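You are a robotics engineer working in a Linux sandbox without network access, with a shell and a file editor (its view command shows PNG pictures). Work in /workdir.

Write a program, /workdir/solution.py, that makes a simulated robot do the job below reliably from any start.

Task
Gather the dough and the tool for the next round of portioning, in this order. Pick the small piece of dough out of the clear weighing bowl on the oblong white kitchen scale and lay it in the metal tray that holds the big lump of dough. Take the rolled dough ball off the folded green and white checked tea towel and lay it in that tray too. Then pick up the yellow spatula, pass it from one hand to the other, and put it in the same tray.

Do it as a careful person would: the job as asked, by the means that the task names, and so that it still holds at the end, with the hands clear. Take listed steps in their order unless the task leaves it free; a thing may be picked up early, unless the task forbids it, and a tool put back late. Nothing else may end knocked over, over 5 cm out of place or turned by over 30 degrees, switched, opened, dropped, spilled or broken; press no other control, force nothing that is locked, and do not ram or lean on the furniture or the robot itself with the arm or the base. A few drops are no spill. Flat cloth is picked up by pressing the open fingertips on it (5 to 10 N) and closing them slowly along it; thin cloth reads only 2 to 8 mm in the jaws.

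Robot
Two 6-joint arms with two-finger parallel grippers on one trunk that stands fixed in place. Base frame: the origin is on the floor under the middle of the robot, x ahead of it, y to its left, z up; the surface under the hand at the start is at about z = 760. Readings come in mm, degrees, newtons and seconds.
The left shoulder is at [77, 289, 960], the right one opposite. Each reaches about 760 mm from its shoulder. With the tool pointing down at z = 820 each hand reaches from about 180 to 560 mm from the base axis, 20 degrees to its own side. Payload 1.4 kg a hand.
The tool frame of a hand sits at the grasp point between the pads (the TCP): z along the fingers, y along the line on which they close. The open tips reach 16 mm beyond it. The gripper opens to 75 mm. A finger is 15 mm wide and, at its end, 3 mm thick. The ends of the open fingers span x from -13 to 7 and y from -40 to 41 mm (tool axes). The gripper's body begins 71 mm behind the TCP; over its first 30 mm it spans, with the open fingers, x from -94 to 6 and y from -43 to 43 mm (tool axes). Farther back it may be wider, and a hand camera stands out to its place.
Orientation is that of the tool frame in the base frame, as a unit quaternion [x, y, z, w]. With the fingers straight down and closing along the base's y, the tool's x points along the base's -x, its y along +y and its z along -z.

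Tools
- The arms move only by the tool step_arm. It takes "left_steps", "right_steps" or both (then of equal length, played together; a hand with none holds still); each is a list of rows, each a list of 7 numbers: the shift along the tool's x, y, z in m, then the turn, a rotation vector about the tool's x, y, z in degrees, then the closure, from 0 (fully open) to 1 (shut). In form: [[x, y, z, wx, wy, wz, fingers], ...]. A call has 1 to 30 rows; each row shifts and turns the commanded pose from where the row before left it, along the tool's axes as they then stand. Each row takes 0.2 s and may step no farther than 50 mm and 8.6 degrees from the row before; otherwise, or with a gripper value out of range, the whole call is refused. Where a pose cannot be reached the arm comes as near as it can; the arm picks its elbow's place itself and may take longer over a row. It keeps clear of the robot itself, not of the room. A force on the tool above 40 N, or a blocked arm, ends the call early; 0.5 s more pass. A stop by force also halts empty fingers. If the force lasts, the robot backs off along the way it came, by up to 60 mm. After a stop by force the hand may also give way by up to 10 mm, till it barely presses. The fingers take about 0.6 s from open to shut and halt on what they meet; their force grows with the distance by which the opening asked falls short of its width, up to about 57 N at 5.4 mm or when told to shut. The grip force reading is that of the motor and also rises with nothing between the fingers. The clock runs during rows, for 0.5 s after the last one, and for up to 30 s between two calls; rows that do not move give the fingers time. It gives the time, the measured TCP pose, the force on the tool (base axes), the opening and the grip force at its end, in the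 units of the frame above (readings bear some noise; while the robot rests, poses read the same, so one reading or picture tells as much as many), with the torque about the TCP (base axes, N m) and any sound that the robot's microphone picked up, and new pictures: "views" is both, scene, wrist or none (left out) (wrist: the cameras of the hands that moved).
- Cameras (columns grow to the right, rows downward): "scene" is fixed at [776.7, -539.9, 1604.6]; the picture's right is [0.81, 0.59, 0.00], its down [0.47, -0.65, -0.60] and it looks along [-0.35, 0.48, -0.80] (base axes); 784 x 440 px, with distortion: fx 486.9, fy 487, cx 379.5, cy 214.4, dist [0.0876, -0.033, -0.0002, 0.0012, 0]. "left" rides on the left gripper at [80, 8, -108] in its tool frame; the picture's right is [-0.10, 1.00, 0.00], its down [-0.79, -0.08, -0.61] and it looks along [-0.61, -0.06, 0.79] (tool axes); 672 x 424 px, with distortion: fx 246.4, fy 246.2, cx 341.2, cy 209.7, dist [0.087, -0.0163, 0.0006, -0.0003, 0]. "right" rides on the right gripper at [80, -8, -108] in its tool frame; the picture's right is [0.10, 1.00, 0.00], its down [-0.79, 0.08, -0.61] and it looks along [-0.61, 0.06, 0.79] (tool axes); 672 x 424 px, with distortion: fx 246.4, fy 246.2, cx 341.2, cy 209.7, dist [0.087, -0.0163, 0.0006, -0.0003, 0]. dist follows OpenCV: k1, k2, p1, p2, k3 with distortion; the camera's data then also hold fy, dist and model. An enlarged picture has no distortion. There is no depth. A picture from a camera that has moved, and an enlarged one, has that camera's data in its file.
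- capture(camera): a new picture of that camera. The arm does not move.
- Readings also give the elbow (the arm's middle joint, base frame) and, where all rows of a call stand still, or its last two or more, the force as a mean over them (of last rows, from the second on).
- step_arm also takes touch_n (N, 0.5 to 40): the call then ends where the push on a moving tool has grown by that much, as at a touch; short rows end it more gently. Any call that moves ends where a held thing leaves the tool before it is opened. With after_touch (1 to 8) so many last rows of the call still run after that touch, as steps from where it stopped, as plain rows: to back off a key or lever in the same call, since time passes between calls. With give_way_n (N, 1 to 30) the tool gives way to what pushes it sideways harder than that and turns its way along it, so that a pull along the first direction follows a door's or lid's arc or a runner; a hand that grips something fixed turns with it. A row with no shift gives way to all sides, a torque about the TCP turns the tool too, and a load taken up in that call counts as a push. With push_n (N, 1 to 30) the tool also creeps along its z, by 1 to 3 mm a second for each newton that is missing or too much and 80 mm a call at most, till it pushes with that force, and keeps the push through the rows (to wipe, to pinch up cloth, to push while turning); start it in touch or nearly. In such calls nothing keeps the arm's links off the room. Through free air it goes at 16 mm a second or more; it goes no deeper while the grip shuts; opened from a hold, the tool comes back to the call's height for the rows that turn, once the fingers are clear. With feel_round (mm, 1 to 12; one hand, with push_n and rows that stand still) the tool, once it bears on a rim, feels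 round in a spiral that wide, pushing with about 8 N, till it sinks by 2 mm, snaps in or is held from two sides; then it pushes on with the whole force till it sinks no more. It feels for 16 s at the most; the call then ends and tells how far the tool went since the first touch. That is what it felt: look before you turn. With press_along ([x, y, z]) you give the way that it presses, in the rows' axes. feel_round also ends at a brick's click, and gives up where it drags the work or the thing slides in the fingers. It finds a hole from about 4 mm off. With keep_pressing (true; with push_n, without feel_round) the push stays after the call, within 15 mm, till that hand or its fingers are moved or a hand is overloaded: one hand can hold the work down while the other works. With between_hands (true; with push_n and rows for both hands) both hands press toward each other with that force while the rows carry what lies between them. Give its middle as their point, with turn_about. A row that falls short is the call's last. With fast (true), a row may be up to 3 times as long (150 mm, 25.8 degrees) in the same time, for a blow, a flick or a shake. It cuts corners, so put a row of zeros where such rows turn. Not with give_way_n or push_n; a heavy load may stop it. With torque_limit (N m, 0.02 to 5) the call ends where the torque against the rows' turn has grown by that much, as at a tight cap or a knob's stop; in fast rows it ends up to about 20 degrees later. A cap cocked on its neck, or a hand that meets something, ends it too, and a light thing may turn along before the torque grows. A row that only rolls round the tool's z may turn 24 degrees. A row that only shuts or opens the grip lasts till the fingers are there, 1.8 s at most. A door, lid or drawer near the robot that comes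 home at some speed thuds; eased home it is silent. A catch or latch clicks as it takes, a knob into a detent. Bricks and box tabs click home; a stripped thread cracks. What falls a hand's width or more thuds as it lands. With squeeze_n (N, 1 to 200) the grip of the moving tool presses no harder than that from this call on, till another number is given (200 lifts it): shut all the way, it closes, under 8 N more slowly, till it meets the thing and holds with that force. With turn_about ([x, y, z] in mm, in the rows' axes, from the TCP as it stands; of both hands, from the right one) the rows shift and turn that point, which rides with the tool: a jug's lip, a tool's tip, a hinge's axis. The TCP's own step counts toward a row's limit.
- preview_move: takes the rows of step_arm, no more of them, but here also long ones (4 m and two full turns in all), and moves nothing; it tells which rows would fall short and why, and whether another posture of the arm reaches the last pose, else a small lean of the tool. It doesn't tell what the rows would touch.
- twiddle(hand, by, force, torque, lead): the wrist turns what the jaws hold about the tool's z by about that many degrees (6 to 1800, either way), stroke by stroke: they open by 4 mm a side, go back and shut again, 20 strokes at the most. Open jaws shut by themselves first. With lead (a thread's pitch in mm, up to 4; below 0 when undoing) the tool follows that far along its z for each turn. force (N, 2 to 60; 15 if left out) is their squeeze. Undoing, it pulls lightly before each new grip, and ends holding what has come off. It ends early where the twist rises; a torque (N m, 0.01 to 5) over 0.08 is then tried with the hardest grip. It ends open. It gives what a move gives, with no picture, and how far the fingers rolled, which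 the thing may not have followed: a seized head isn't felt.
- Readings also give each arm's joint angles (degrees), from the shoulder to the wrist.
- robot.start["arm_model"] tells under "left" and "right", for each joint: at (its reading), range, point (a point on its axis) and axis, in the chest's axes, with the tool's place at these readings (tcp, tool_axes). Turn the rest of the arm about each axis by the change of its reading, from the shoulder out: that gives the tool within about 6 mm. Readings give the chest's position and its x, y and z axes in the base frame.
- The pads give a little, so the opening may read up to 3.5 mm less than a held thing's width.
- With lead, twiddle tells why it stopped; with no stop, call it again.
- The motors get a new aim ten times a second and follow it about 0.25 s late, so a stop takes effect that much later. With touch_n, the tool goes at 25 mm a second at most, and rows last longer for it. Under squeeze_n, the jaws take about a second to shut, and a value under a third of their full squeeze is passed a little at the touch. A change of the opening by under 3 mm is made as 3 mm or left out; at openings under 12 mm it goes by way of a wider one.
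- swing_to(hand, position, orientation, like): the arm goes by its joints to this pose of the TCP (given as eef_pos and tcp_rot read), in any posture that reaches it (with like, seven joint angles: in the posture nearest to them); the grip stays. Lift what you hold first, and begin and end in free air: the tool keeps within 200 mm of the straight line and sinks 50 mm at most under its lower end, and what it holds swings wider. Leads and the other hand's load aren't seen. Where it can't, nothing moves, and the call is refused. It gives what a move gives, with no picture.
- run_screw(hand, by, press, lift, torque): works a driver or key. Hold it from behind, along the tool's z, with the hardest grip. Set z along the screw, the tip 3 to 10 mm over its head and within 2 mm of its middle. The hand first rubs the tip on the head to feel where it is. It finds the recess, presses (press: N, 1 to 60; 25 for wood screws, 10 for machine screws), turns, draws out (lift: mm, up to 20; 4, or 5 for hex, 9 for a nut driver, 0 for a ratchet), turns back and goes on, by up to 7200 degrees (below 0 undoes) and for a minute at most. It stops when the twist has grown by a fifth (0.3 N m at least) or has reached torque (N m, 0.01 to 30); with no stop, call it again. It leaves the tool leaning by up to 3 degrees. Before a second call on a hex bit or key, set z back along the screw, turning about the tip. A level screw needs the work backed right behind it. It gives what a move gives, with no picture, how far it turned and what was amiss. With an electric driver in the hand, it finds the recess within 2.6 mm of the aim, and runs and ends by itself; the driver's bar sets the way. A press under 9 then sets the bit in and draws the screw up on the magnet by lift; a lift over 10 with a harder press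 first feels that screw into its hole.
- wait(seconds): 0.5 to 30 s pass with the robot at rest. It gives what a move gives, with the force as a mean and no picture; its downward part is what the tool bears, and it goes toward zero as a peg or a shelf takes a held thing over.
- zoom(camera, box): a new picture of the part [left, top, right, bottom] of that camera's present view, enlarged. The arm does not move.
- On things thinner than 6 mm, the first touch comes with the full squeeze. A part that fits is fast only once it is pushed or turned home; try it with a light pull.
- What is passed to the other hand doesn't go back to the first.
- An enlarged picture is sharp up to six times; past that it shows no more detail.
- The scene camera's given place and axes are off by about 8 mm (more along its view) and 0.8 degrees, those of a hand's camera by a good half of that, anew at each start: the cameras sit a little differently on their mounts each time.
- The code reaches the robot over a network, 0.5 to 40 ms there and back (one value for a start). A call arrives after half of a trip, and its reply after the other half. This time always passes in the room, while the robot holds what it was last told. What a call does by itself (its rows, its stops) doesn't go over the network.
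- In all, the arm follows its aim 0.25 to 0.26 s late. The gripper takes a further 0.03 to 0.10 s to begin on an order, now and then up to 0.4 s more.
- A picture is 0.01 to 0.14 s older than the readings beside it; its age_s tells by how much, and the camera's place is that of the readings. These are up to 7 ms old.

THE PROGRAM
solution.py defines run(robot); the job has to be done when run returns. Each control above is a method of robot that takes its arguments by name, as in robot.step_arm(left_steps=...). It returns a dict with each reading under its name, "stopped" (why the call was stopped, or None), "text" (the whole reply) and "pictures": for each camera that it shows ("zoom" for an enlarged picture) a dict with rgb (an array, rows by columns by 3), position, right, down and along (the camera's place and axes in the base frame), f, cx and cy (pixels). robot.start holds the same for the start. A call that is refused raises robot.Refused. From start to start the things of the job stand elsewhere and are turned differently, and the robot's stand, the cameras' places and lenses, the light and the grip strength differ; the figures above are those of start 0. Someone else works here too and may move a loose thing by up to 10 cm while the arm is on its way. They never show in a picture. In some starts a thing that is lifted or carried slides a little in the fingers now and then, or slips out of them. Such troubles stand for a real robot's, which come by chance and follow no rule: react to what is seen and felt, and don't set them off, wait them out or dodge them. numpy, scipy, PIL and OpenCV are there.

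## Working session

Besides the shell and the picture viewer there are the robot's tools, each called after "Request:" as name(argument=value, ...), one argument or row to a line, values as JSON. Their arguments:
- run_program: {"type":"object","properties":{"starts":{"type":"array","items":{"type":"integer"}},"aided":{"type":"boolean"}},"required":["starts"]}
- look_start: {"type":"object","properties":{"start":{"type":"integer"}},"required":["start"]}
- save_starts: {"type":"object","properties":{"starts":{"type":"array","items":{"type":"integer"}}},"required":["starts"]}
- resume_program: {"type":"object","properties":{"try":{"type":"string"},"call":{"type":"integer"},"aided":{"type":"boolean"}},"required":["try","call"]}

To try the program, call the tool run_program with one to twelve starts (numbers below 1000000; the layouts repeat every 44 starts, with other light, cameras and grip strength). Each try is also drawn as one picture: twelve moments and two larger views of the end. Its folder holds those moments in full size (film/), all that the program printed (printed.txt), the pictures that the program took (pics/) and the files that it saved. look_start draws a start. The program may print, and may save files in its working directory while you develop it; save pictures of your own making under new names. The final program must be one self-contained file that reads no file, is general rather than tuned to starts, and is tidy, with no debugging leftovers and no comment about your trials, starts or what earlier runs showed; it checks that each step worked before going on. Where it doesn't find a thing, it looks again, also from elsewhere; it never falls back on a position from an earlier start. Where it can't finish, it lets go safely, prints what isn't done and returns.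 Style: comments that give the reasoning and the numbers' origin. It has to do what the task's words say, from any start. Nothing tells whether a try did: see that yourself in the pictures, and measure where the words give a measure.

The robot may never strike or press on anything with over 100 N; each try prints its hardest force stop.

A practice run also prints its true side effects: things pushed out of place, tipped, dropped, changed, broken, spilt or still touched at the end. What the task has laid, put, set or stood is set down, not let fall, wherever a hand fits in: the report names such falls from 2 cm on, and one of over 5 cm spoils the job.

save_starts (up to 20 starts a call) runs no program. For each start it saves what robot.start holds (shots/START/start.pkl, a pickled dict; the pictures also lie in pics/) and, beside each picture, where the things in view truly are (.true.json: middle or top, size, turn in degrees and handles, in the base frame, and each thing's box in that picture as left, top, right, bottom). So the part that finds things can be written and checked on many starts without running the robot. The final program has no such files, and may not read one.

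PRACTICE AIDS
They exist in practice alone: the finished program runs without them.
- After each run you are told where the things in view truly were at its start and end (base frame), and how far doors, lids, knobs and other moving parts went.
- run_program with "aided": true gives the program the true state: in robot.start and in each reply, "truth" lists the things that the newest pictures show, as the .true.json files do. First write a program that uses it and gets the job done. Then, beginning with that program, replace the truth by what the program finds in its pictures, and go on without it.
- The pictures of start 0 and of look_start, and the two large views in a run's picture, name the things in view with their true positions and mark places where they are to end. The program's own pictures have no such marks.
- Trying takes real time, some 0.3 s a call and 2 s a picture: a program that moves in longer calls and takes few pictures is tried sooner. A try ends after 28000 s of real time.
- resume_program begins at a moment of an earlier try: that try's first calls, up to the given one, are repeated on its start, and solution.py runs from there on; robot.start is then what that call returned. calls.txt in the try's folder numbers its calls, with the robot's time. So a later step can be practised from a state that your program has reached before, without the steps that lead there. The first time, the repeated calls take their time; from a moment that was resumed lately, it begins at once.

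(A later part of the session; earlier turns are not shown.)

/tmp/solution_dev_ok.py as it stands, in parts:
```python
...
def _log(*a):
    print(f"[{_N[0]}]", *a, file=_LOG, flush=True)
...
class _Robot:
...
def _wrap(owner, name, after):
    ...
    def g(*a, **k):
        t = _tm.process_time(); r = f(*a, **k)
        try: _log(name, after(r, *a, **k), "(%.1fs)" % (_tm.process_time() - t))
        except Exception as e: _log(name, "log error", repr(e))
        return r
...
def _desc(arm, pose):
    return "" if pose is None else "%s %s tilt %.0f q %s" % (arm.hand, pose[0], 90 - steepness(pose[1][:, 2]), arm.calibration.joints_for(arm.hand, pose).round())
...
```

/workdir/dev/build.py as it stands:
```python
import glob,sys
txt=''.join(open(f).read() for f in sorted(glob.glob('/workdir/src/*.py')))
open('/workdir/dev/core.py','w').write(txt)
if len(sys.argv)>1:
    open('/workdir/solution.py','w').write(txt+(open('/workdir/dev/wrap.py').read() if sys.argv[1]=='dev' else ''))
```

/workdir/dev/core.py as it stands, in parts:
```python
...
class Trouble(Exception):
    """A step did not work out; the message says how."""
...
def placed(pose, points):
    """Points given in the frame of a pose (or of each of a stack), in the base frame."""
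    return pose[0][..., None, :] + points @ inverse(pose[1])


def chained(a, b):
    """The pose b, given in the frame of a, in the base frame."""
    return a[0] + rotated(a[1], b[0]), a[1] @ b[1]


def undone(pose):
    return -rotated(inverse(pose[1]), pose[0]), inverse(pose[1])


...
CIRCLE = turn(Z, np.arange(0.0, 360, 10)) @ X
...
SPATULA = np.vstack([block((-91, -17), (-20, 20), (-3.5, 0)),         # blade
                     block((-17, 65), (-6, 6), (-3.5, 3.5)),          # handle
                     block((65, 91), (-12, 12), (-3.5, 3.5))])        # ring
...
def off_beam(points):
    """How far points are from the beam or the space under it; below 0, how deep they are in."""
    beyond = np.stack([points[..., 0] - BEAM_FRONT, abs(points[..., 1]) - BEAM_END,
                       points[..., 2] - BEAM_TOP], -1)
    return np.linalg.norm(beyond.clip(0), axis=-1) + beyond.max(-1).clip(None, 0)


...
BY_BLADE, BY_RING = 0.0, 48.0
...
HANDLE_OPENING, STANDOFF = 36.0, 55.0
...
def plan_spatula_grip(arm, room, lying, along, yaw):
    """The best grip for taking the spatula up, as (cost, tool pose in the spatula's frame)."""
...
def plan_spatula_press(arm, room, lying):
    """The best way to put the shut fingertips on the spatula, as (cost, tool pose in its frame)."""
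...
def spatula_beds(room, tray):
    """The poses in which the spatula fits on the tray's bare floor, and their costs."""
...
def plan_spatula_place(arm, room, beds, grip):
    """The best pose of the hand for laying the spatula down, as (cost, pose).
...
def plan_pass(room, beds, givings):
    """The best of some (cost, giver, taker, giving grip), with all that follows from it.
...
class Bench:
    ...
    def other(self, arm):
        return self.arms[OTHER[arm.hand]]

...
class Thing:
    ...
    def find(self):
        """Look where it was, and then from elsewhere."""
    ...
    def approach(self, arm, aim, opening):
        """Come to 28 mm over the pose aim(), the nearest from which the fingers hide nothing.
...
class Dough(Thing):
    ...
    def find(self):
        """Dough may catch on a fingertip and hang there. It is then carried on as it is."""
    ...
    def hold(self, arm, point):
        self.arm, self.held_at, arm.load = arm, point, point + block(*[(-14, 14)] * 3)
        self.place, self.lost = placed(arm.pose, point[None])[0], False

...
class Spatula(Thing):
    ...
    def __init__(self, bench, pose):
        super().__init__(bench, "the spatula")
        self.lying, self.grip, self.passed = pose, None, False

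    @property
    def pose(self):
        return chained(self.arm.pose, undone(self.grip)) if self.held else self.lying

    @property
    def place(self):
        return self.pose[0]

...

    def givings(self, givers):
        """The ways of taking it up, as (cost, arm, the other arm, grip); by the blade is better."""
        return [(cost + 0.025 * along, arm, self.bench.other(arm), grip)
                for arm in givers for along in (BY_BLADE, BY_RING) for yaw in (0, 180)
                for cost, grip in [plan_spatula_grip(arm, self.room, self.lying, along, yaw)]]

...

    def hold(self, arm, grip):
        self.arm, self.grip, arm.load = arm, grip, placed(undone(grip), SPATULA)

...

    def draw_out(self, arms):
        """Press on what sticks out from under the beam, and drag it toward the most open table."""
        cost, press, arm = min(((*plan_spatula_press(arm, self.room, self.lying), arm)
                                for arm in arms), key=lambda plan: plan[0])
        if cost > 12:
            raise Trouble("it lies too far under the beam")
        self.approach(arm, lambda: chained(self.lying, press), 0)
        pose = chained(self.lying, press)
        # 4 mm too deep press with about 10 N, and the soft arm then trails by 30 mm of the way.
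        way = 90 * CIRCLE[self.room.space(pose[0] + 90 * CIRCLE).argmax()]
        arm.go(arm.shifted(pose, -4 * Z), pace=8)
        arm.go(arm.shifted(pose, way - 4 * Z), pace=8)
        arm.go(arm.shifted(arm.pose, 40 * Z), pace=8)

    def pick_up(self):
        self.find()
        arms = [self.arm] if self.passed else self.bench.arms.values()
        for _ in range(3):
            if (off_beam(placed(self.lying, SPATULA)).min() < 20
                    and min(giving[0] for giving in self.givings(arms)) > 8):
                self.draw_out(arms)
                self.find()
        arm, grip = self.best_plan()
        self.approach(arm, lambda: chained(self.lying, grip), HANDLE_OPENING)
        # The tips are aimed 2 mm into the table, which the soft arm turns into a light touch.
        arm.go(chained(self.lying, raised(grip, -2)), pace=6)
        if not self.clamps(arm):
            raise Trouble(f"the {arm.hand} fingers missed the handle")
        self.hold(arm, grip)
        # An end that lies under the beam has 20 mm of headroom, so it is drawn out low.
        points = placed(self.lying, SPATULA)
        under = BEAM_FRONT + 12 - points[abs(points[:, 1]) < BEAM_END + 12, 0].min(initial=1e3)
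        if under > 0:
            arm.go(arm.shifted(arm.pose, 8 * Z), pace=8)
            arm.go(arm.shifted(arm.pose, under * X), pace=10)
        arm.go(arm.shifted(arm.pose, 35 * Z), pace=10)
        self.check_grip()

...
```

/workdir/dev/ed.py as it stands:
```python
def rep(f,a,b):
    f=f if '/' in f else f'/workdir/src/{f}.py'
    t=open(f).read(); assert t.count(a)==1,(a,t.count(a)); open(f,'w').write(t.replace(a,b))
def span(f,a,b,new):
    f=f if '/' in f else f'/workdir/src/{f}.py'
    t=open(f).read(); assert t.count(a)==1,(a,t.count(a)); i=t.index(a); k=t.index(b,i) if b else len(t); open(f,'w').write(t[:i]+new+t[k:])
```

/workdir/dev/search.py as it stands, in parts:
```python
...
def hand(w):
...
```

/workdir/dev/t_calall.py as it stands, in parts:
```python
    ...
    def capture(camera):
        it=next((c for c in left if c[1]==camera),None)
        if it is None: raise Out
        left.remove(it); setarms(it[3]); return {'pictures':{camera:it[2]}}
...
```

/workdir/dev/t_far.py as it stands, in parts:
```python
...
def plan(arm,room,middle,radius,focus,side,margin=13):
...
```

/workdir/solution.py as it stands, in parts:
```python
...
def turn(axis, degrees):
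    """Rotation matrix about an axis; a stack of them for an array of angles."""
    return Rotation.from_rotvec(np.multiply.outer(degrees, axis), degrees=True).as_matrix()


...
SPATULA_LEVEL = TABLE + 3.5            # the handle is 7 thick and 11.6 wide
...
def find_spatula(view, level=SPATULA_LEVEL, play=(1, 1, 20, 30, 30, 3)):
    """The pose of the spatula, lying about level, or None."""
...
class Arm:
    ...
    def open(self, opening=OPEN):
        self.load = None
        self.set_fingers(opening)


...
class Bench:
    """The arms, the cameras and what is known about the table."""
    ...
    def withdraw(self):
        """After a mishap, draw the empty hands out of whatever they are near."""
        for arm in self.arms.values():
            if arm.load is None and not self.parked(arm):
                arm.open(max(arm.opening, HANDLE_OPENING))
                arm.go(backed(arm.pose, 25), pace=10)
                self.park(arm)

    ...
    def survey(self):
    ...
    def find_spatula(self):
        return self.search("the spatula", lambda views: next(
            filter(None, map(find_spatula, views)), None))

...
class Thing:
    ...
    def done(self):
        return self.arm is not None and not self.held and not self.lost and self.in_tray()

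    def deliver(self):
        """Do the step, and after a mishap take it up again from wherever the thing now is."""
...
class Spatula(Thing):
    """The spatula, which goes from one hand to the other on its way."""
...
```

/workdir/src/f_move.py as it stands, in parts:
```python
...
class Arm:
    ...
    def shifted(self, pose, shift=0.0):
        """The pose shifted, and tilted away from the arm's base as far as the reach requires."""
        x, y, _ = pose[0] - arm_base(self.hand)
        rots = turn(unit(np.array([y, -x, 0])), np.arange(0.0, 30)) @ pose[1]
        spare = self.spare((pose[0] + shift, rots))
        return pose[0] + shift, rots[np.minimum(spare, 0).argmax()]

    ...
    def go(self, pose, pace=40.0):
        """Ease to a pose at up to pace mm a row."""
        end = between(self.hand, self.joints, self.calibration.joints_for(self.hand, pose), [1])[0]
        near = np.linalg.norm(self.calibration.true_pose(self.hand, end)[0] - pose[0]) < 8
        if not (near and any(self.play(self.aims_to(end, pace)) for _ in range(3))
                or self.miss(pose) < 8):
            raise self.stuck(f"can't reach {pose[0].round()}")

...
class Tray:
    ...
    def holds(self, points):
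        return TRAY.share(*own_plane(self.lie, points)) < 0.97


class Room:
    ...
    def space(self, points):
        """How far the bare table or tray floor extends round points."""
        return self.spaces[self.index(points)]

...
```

```bash
cd /workdir; cat > /tmp/e.py <<'E'
from ed import *
rep('i_job','''        self.lying, self.grip, self.passed = pose, None, False

''','''        self.lying, self.grip, self.passed = pose, None, False
        self.origin = pose             # where it was found, which is sure to be on the table

    @property
    def arms(self):
        """Those that may take it up. Once passed, it stays with the taker."""
        return [self.arm] if self.passed else self.bench.arms.values()

''')
span('i_job','''    def givings(self, givers):''','''    def hold(self, arm, grip):
        self.arm, self.grip''','''    def givings(self):
        """The ways of taking it up, as (cost, arm, the other arm, grip); by the blade is better."""
        return [(cost + 0.025 * along, arm, self.bench.other(arm), grip)
                for arm in self.arms for along in (BY_BLADE, BY_RING) for yaw in (0, 180)
                for cost, grip in [plan_spatula_grip(arm, self.room, self.lying, along, yaw)]]

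    def best_plan(self, limit=30):
        """The arm that is to take it up, and its grip, which has to cost less than a limit."""
        beds = spatula_beds(self.room, self.bench.tray)
        givings = [giving for giving in self.givings() if giving[0] < limit]
        if not self.passed:
            return plan_pass(self.room, beds, givings)[:2]
        cost, grip = min([(cost + plan_spatula_place(arm, self.room, beds, grip)[0], grip)
                          for cost, arm, _, grip in givings],
                         key=lambda plan: plan[0], default=(np.inf, None))
        if cost > 30:
            raise Trouble(f"it is out of the {self.arm.hand} hand's reach")
        return self.arm, grip

    def bed(self):
        """The points of the tray that it will need as things are; none if it can't get there."""
        beds = spatula_beds(self.room, self.bench.tray)
        try:
            giver, _, taking, _ = plan_pass(self.room, beds, self.givings())
        except Trouble:
            return np.zeros((0, 3))
        pose = plan_spatula_place(self.bench.other(giver), self.room, beds, taking)[1]
        return placed(chained(pose, undone(taking)), SPATULA)

''')
span('i_job','''    def draw_out(self, arms):''','''        self.approach(arm, lambda: chained(self.lying, grip), HANDLE_OPENING)''','''    def draw_out(self):
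        """Drag it toward open table near its origin, if that may help; tell whether it was dragged.

        It may have been pushed under the beam, or out of reach of the hand that has to pass it.
        """
        if (np.linalg.norm(self.place - self.origin[0]) < 30
                and off_beam(placed(self.lying, SPATULA)).min() > 20 or self.in_work_tray()):
            return False
        cost, press, arm = min(((*plan_spatula_press(arm, self.room, self.lying), arm)
                                for arm in self.arms), key=lambda plan: plan[0])
        if cost > 12:
            return False
        self.approach(arm, lambda: chained(self.lying, press), 0)
        pose, ways = chained(self.lying, press), 90 * CIRCLE
        astray = np.linalg.norm(pose[0] + ways - chained(self.origin, press)[0], axis=1)
        way = ways[(self.room.space(pose[0] + ways) - 0.5 * astray).argmax()]
        # 4 mm too deep press with about 10 N, and the soft arm then trails by 30 mm of the way.
        arm.go(arm.shifted(pose, -4 * Z), pace=8)
        arm.go(arm.shifted(pose, way - 4 * Z), pace=8)
        arm.go(arm.shifted(arm.pose, 40 * Z), pace=8)
        return True

    def easy_plan(self):
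        """The best plan, after drawing it out if its grip is awkward. Usual grips cost under 4."""
        for _ in range(3):
            try:
                return self.best_plan(limit=8)
            except Trouble:
                if not self.draw_out():
                    break
                self.find()
        return self.best_plan()

    def pick_up(self):
        self.find()
        arm, grip = self.easy_plan()
''')
rep('i_job','''or self.in_work_tray()):''','''or self.bench.tray.holds(self.place)):''')
E
cd dev; PYTHONPATH=. python /tmp/e.py; cd ..; awk 'length>100' src/*.py; sed -n '/def holds/,/^class Room/p' src/f_move.py; grep -n "givings(" src/*.py dev/wrap.py
```

```text
                and off_beam(placed(self.lying, SPATULA)).min() > 20 or self.bench.tray.holds(self.place)):
    def holds(self, points):
        return TRAY.share(*own_plane(self.lie, points)) < 0.97


class Room:
src/i_job.py:467:    def givings(self):
src/i_job.py:476:        givings = [giving for giving in self.givings() if giving[0] < limit]
src/i_job.py:490:            giver, _, taking, _ = plan_pass(self.room, beds, self.givings())
```

```bash
cd /workdir; cat > /tmp/e.py <<'E'
from ed import *
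span('i_job','''        """Drag it toward open table near its origin''','''        self.approach(arm, lambda: chained(self.lying, press), 0)''','''        """Drag it toward open table near its origin, if that may help; tell whether it was done.

        It may have been pushed under the beam, or out of reach of the hand that has to pass it.
        """
        moved = np.linalg.norm(self.place - self.origin[0]) > 30
        by_beam = off_beam(placed(self.lying, SPATULA)).min() < 20
        if not (moved or by_beam) or any(tray.holds(self.place) for tray in self.room.trays):
            return False
        cost, press, arm = min(((*plan_spatula_press(arm, self.room, self.lying), arm)
                                for arm in self.arms), key=lambda plan: plan[0])
        if cost > 12:
            return False
''')
E
cd dev; PYTHONPATH=. python /tmp/e.py; cd ..; awk 'length>100' src/*.py
cat > dev/x_spat.py <<'E'

# start afresh in the middle of a try, and do only the spatula
_wrap(_G, "plan_spatula_press", lambda r, arm, room, l: "%.1f %s" % (r[0], _desc(arm, r[1] and chained(l, r[1]))))
_wrap(Spatula, "givings", lambda r, s: [(g[1].hand[0], round(float(g[0]), 1)) for g in r])
_wrap(Spatula, "draw_out", lambda r, s: r)
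class _Fresh:
    def __init__(s, robot):
        s._r, s.Refused = robot, robot.Refused
        s.start = dict(robot.wait(seconds=0.5))
        s.start["pictures"] = {c: robot.capture(camera=c)["pictures"][c] for c in ("scene", "left", "right")}
    def __getattr__(s, name): return getattr(s._r, name)
def _run(robot):
    bench = Bench(robot); bench.survey()
    spatula = Spatula(bench, bench.find_spatula())
    spatula.origin = np.array(ORIGIN[:2] + [SPATULA_LEVEL]), turn(Z, ORIGIN[2] + 180)
    _log("origin", spatula.origin, spatula.lying)
    spatula.deliver(); bench.withdraw()
_run4 = run
def run(robot): _run4(_Fresh(robot))
E
python dev/build.py dev; echo 'ORIGIN=[247.,198.,50.]' >> solution.py; cat dev/x_spat.py >> solution.py
```

```text
(no output)
```

Request:
resume_program(
  try="067_start2364",
  call=175,
  aided=true,
)

```text
start 2364: the program ran to its end; ended at 566 s after 100 calls; force stops 0; side effects: scale bowl was pushed out of place; picture: runs/068_start2364/film.png
truly, at the start (base frame, mm): dough piece middle [763.0, 218.0, 812.0]; work tray top [558.0, 373.0, 763.0], turned -41.0 degrees; dough ball middle [502.0, 106.0, 786.0]; spatula middle [247.0, 198.0, 763.0], turned 50.0 degrees; work tray middle [558.0, 373.0, 774.0], turned -41.0 degrees; dough ball middle [330.0, 468.0, 773.0]; dough ball middle [407.0, 474.0, 774.0]; dough ball middle [366.0, 499.0, 774.0]; dough ball middle [329.0, 535.0, 772.0]; dough ball middle [393.0, 532.0, 772.0]; folded tea towel middle [467.0, 106.0, 768.0], turned -45.0 degrees; dough ball middle [438.0, 510.0, 773.0]; dough piece middle [510.0, 410.0, 770.0]; dough ball middle [299.0, 566.0, 774.0]; tray of dough balls middle [311.0, 560.0, 774.0], turned -42.0 degrees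; dough ball middle [361.0, 568.0, 773.0]
truly, at the end (base frame, mm): dough piece middle [617.0, 306.0, 771.0]; work tray top [558.0, 373.0, 763.0], turned -41.0 degrees; dough ball middle [469.0, 318.0, 773.0]; spatula middle [515.0, 323.0, 766.0], turned -56.0 degrees; work tray middle [558.0, 373.0, 774.0], turned -41.0 degrees; dough ball middle [330.0, 468.0, 773.0]; dough ball middle [299.0, 566.0, 774.0]; dough ball middle [329.0, 535.0, 772.0]; dough ball middle [263.0, 603.0, 773.0]; tray of dough balls middle [311.0, 560.0, 774.0], turned -42.0 degrees; dough ball middle [366.0, 499.0, 774.0]; dough ball middle [224.0, 625.0, 774.0]; dough ball middle [318.0, 605.0, 773.0]; dough ball middle [361.0, 568.0, 773.0]; dough ball middle [285.0, 630.0, 772.0]; dough ball middle [393.0, 532.0, 772.0]
truly, parts that move: scale power button slides from 0 (shut) to 2 (open) mm: -0 at the start, -0 to -0 on the way, -0 at the end; scale zero button slides from 0 (shut) to 2 (open) mm: -0 at the start, -0 to -0 on the way, -0 at the end
```

```bash
cd /workdir; grep -vE "   step|go    |capture|learn|fit " runs/068_start2364/log.txt | cut -c1-200 | sed -n 9,60p; awk -F'[][]' '$2>38 && $2<52' runs/068_start2364/log.txt | grep step | cut -c1-120
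```

```text
       [-0.8, -0.6,  0. ],
       [ 0. ,  0. ,  1. ]])) (array([198.6, 239.1, 763.2]), array([[-0.5,  0.9, -0. ],
       [-0.9, -0.5,  0. ],
       [-0. ,  0. ,  1. ]]))
[23] travel right [ 223. -463. 1020.] tilt 0 q [-47.   0.  94.  85.  -0.   0.] miss [-0.3  0.6 -1.5] (0.1s)
[24] look ('scene', 41, 29) (0.5s)
[24] spot scene True [200.4 238.8 763.1] yaw 60.3 x.z -0.00 y.z 0.00 err [ 8.4 -2.2  0.1] true yaw 60.0 (0.1s)
[24] givings [('l', 14.7), ('l', 7.5), ('l', 90.1), ('l', 90.1), ('r', inf), ('r', 17.4), ('r', inf), ('r', 92.0)] (0.3s)
[24] plan_spatula_press 0.0 left [238.4 303.4 779.2] tilt 0 q [ -5.  10. 149.  22.   0. -25.] (0.1s)
[24] plan_spatula_press 3.2 right [229.  271.6 776.6] tilt 30 q [  63.   80.   31.   59.   29. -112.] (0.1s)
[25] travel left [238.4 303.4 889.2] tilt 0 q [ -5. -10. 135.  54.   0. -25.] miss [0.6 1.5 0.3] (0.0s)
[28] follow_spatula left [198.  238.6 763.6] yaw 60.5 x.z -0.01 y.z 0.01 err [ 6.  -2.4  0.6] true yaw 60.0 change [ 1.4 -2.   0.5] [0.2 0.6 0.2] (0.0s)
[28] spot left True [198.  238.6 763.6] yaw 60.5 x.z -0.01 y.z 0.01 err [ 6.  -2.4  0.6] true yaw 60.0 (0.0s)
[31] follow_spatula left [198.5 238.3 764.3] yaw 60.2 x.z -0.02 y.z 0.01 err [ 6.5 -2.7  1.3] true yaw 60.0 change [0.  0.6 0.7] [ 0.1  0.3 -0.3] (0.2s)
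[31] spot left True [198.5 238.3 764.3] yaw 60.2 x.z -0.02 y.z 0.01 err [ 6.5 -2.7  1.3] true yaw 60.0 (0.2s)
[34] follow_spatula left None (0.3s)
[34] spot left False [198.5 238.3 764.3] yaw 60.2 x.z -0.02 y.z 0.01 err [ 6.5 -2.7  1.3] true yaw 60.0 (1.3s)
[37] draw_out True (2.2s)
[38] travel left [ 223.  463. 1020.] tilt 0 q [46.  0. 96. 84.  0. -1.] miss [-0.5 -0.1 -9.1] (0.0s)
[40] look ('scene', 42, 30) (0.5s)
[40] spot scene True [236.2 193.  763.2] yaw 60.0 x.z -0.00 y.z 0.00 err [10.2 -2.   0.2] true yaw 59.0 (0.1s)
[40] givings [('l', 2.1), ('l', 0.1), ('l', 8.7), ('l', 2.1), ('r', inf), ('r', 0.7), ('r', inf), ('r', 4.2)] (0.4s)
[40] plan_pass right give [ 1.8 -0.  13.3] take [41.8 -0.  -8.3] meet [500.   0. 930.] (1.0s)
[42] travel right [224.2 160.3 886.5] tilt 10 q [ 71.  54.  45.  70.  -2. -12.] miss [ 1.  -0.8 -0.9] (0.0s)
[45] follow_spatula right [234.1 195.3 763.4] yaw 59.3 x.z 0.00 y.z 0.00 err [8.1 0.3 0.4] true yaw 59.0 change [-1.  -3.   0.2] [ 0.  -0.3 -0.7] (0.0s)
[45] spot right True [234.1 195.3 763.4] yaw 59.3 x.z 0.00 y.z 0.00 err [8.1 0.3 0.4] true yaw 59.0 (0.0s)
[48] follow_spatula right [234.  195.6 764.7] yaw 59.3 x.z 0.01 y.z 0.00 err [8.  0.6 1.7] true yaw 59.0 change [-0.2 -0.3  1.3] [-0.  -0.4 -0. ] (0.0s)
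[48] spot right True [234.  195.6 764.7] yaw 59.3 x.z 0.01 y.z 0.00 err [8.  0.6 1.7] true yaw 59.0 (0.0s)
[51] follow_spatula right [235.3 195.3 766. ] yaw 59.2 x.z 0.01 y.z -0.00 err [9.3 0.3 3. ] true yaw 59.0 change [-0.4  1.3  1.3] [-0.1 -0.2 -0.1] (0.0s)
[51] spot right True [235.3 195.3 766. ] yaw 59.2 x.z 0.01 y.z -0.00 err [9.3 0.3 3. ] true yaw 59.0 (0.0s)
[57] follow_spatula right [234.3 196.2 797.6] yaw 59.5 x.z 0.01 y.z -0.06 err [ 9.3 -0.8  5.6] true yaw 59.0 change [-2.   0.   0.3] [-3.  -0.2 -0.1] (0.1s)
[57] follow_grip True grip [ 3.8 -0.7 12.9] [-10.1   2.9 -56. ] (0.2s)
[57] plan_pass right give [ 3.8 -0.7 12.9] take [42.5 -0.  -8.6] meet [ 500. -120.  930.] (0.4s)
[59] travel right [ 492.  -130.9  930.7] tilt 87 q [  0.  39. 126. -69.  59. -86.] miss [ 0.3  0.3 -2.2] (0.1s)
[62] follow_spatula right [ 500.4 -119.4  928.4] yaw -20.0 x.z -0.00 y.z -1.00 err [7.4 0.6 3.4] true yaw -22.0 change [ 0.  -0.6 -0.3] [2.9 0.1 0.4] (0.5s)
[62] follow_grip True grip [ 3.8  0.5 13.2] [-10.    0.1 -56.1] (0.6s)
[65] travel left [463.4 -41.8 925.2] tilt 87 q [-22.  58.  97. -73. -68.  98.] miss [-0.8 -1.8  2.1] (0.0s)
[67] follow_spatula left [ 496.5 -115.7  932.8] yaw -24.2 x.z -0.01 y.z -1.00 err [2.5 4.3 7.8] true yaw -22.0 change [ 4.9 -4.6 -1.9] [0.2 4.2 0.4] (0.1s)
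[68] settle left miss [ 0.9 -0.3  1.4] rot [-0.2  0.2  0.3] (0.0s)
[70] follow_spatula left [ 495.4 -115.8  931.6] yaw -24.6 x.z -0.01 y.z -1.00 err [1.4 4.2 6.6] true yaw -22.0 change [1.  1.2 0.5] [-0.3  0.3 -0.4] (0.1s)
[71] settle left miss [ 0.7 -1.2 -0.7] rot [ 0.1  0.1 -0. ] (0.0s)
[72] settle left miss [-1.   0.8  0.4] rot [ 0.1  0.2 -0. ] (0.0s)
[76] travel right [ 223. -463. 1020.] tilt 0 q [-47.   0.  95.  85.  -0.   0.] miss [ 0.8 -1.  -0.4] (0.0s)
[80] follow_spatula left [ 499.3 -122.4  931.8] yaw -22.8 x.z -0.01 y.z -1.00 err [ 5.3 -1.4  6.8] true yaw -22.0 change [-6.3  0.8  3.4] [ 1.2 -1.9 -0. ] (0.4s)
[80] follow_grip True grip [ 48.8  -0.4 -13.9] [-17.7   1.3  54.2] (0.5s)
[83] travel left [494.7 364.2 819.5] tilt 18 q [ 10.  39.  90.  42. -16. -64.] miss [-2.6  0.8 -1.4] (0.1s)
[84] look ('scene', 39, 28) (0.5s)
[87] follow_spatula left [517.6 325.9 806.4] yaw -56.5 x.z 0.00 y.z -0.00 err [4.6 0.9 3.4] true yaw -57.0 change [ 2.1 -0.1 -2.7] [-0.3  0.   0.3] (0.1s)
[87] follow_grip True grip [ 46.8  -0.5 -11.1] [-17.7   1.1  54.2] (0.2s)
[90] settle left miss [-1.2 -0.8  3.8] rot [-0.1  0.3  0.1] (0.0s)
[95] travel left [ 223.  463. 1020.] tilt 0 q [46.  0. 96. 84.  0. -1.] miss [0.6 2.  0.2] (0.0s)
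[96] look ('scene', 41, 29) (0.6s)
[39]    step l 4 rows -> [ 216.2  467.1 1011.2] F [-1.1 -1.3 -1.6] w 74.6 gf 0.1 
[41]    step r 30 rows -> [240.1 140.3 892.9] F [-2.9 -7.2  0.1] w 75.0 gf 0.0 
[42]    step r 7 rows -> [214.  160.2 886.8] F [-0.1 -4.2  0.2] w 75.0 gf 0.0 
[43]    step r 4 rows -> [214.  160.2 886.8] F [-0.8 -4.1  0.2] w 36.0 gf 0.2 
[46]    step r 11 rows -> [214.8 175.7 842.8] F [-2.3 -6.   0.2] w 36.0 gf 0.1 
[49]    step r 9 rows -> [218.4 186.  806.4] F [-2.  -7.4  0.2] w 36.0 gf 0.0 
```

View /workdir/runs/068_start2364/film.png

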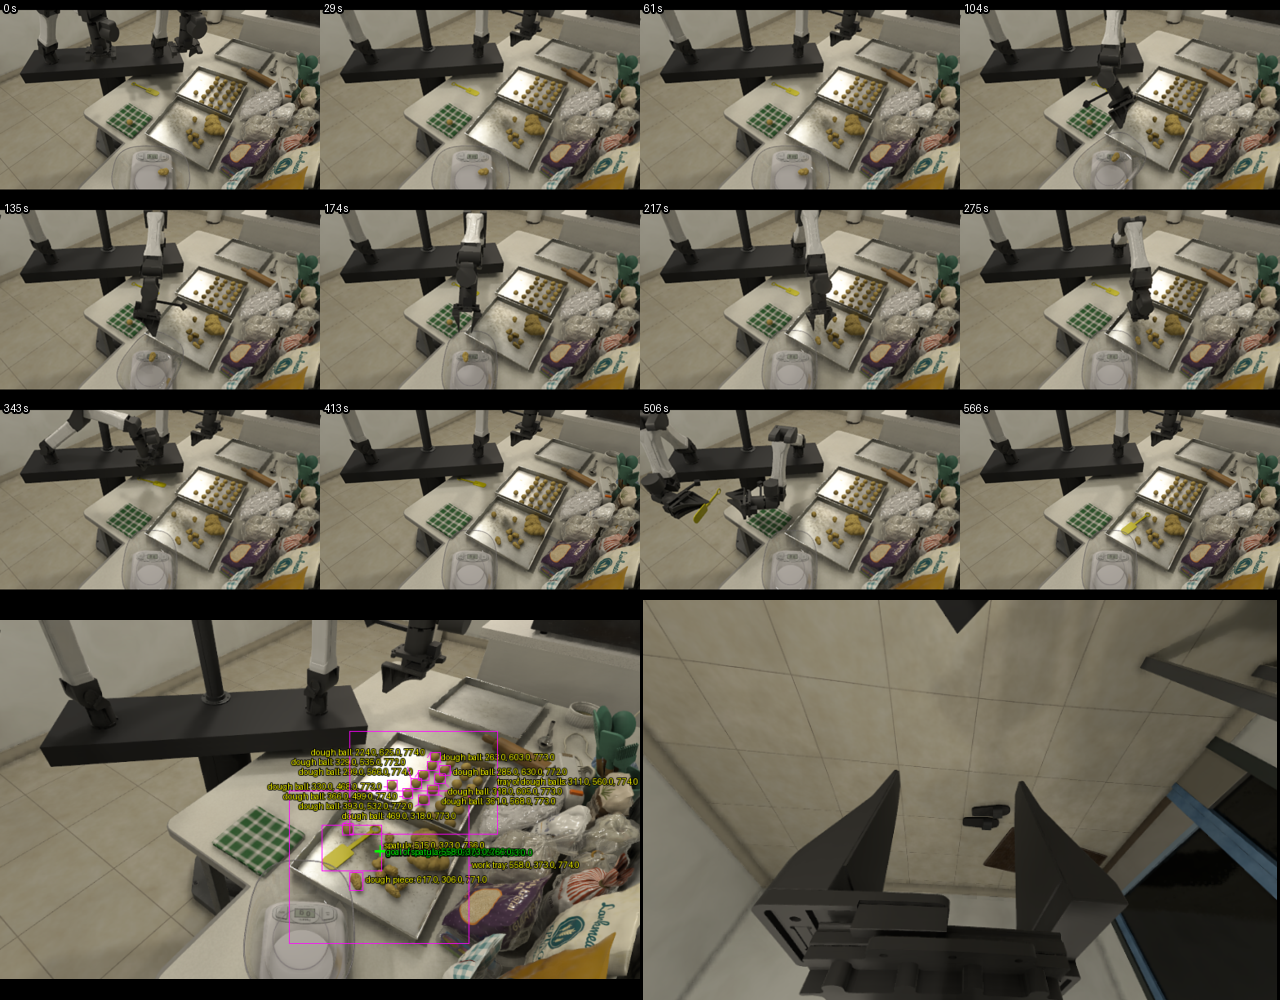

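```bash
cd /workdir; python dev/build.py final; rm -rf src_bak10; cp -r src src_bak10; cp solution.py final_v3.py; diff final_v2.py final_v3.py | grep -c '^[<>]'; sed -n '/^class Spatula/,/def hand_over/p' solution.py; python -c "import ast;ast.parse(open('solution.py').read())"; awk 'length>100' solution.py
```

```text
61
class Spatula(Thing):
    """The spatula, which goes from one hand to the other on its way."""
    SQUEEZE = 35.0                     # it is hard, and must not swing when held off its middle
    RELEASE = 24.0
    WIDTHS = (6, 16)                   # the handle's 11.6 mm, less the pads' give
    # The doubt in its pose when it lies, when it may lean on something, and when it is held.
    LYING, LEANING, HELD = (1, 1, 10, 15, 15, 2.5), (8, 8, 20, 30, 30, 12), (4, 8, 4, 7, 5, 6)

    def __init__(self, bench, pose):
        super().__init__(bench, "the spatula")
        self.lying, self.grip, self.passed = pose, None, False
        self.origin = pose             # where it was found, which is sure to be on the table

    @property
    def arms(self):
        """Those that may take it up. Once passed, it stays with the taker."""
        return [self.arm] if self.passed else self.bench.arms.values()

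    @property
    def pose(self):
        return chained(self.arm.pose, undone(self.grip)) if self.held else self.lying

    @property
    def place(self):
        return self.pose[0]

    def spot(self, view, anywhere=False):
        pose = None if anywhere else follow_spatula(view, self.lying, self.LYING)
        pose = pose or find_spatula(view) or find_spatula(view, play=self.LEANING)
        self.lying = pose or self.lying
        return pose is not None

    def givings(self):
        """The ways of taking it up, as (cost, arm, the other arm, grip); by the blade is better."""
        return [(cost + 0.025 * along, arm, self.bench.other(arm), grip)
                for arm in self.arms for along in (BY_BLADE, BY_RING) for yaw in (0, 180)
                for cost, grip in [plan_spatula_grip(arm, self.room, self.lying, along, yaw)]]

    def best_plan(self, limit=30):
        """The arm that is to take it up, and its grip, which has to cost less than a limit."""
        beds = spatula_beds(self.room, self.bench.tray)
        givings = [giving for giving in self.givings() if giving[0] < limit]
        if not self.passed:
            return plan_pass(self.room, beds, givings)[:2]
        cost, grip = min([(cost + plan_spatula_place(arm, self.room, beds, grip)[0], grip)
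                          for cost, arm, _, grip in givings],
                         key=lambda plan: plan[0], default=(np.inf, None))
        if cost > 30:
            raise Trouble(f"it is out of the {self.arm.hand} hand's reach")
        return self.arm, grip

    def bed(self):
        """The points of the tray that it will need as things are; none if it can't get there."""
        beds = spatula_beds(self.room, self.bench.tray)
        try:
            giver, _, taking, _ = plan_pass(self.room, beds, self.givings())
        except Trouble:
            return np.zeros((0, 3))
        pose = plan_spatula_place(self.bench.other(giver), self.room, beds, taking)[1]
        return placed(chained(pose, undone(taking)), SPATULA)

    def hold(self, arm, grip):
        self.arm, self.grip, arm.load = arm, grip, placed(undone(grip), SPATULA)

    def clamps(self, arm):
        """Shut the fingers, or keep them shut, and tell whether they stop on the handle."""
        return self.WIDTHS[0] < arm.set_fingers(0, squeeze_n=self.SQUEEZE) < self.WIDTHS[1]

    def follow_grip(self):
        """Whether it is still in the fingers; notes how it now sits there."""
        if not self.clamps(self.arm):
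            return False
        pose = follow_spatula(self.bench.eyes.take(self.arm.hand), self.pose, self.HELD)
        if pose is not None:
            self.hold(self.arm, chained(undone(pose), self.arm.pose))
        return True

    def note_release(self):
        self.lying = chained(self.arm.pose, undone(self.grip))

    def draw_out(self):
        """Drag it toward open table near its origin, if that may help; tell whether it was done.

        It may have been pushed under the beam, or out of reach of the hand that has to pass it.
        """
        moved = np.linalg.norm(self.place - self.origin[0]) > 30
        by_beam = off_beam(placed(self.lying, SPATULA)).min() < 20
        if not (moved or by_beam) or any(tray.holds(self.place) for tray in self.room.trays):
            return False
        cost, press, arm = min(((*plan_spatula_press(arm, self.room, self.lying), arm)
                                for arm in self.arms), key=lambda plan: plan[0])
        if cost > 12:
            return False
        self.approach(arm, lambda: chained(self.lying, press), 0)
        pose, ways = chained(self.lying, press), 90 * CIRCLE
        astray = np.linalg.norm(pose[0] + ways - chained(self.origin, press)[0], axis=1)
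        way = ways[(self.room.space(pose[0] + ways) - 0.5 * astray).argmax()]
        # 4 mm too deep press with about 10 N, and the soft arm then trails by 30 mm of the way.
        arm.go(arm.shifted(pose, -4 * Z), pace=8)
        arm.go(arm.shifted(pose, way - 4 * Z), pace=8)
        arm.go(arm.shifted(arm.pose, 40 * Z), pace=8)
        return True

    def easy_plan(self):
        """The best plan, after drawing it out if its grip is awkward. Usual grips cost under 4."""
        for _ in range(3):
            try:
                return self.best_plan(limit=8)
            except Trouble:
                if not self.draw_out():
                    break
                self.find()
        return self.best_plan()

    def pick_up(self):
        self.find()
        arm, grip = self.easy_plan()
        self.approach(arm, lambda: chained(self.lying, grip), HANDLE_OPENING)
        # The tips are aimed 2 mm into the table, which the soft arm turns into a light touch.
        arm.go(chained(self.lying, raised(grip, -2)), pace=6)
        if not self.clamps(arm):
            raise Trouble(f"the {arm.hand} fingers missed the handle")
        self.hold(arm, grip)
        # An end that lies under the beam has 20 mm of headroom, so it is drawn out low.
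        points = placed(self.lying, SPATULA)
        under = BEAM_FRONT + 12 - points[abs(points[:, 1]) < BEAM_END + 12, 0].min(initial=1e3)
        if under > 0:
            arm.go(arm.shifted(arm.pose, 8 * Z), pace=8)
            arm.go(arm.shifted(arm.pose, under * X), pace=10)
        arm.go(arm.shifted(arm.pose, 35 * Z), pace=10)
        self.check_grip()

    def hand_over(self):
```

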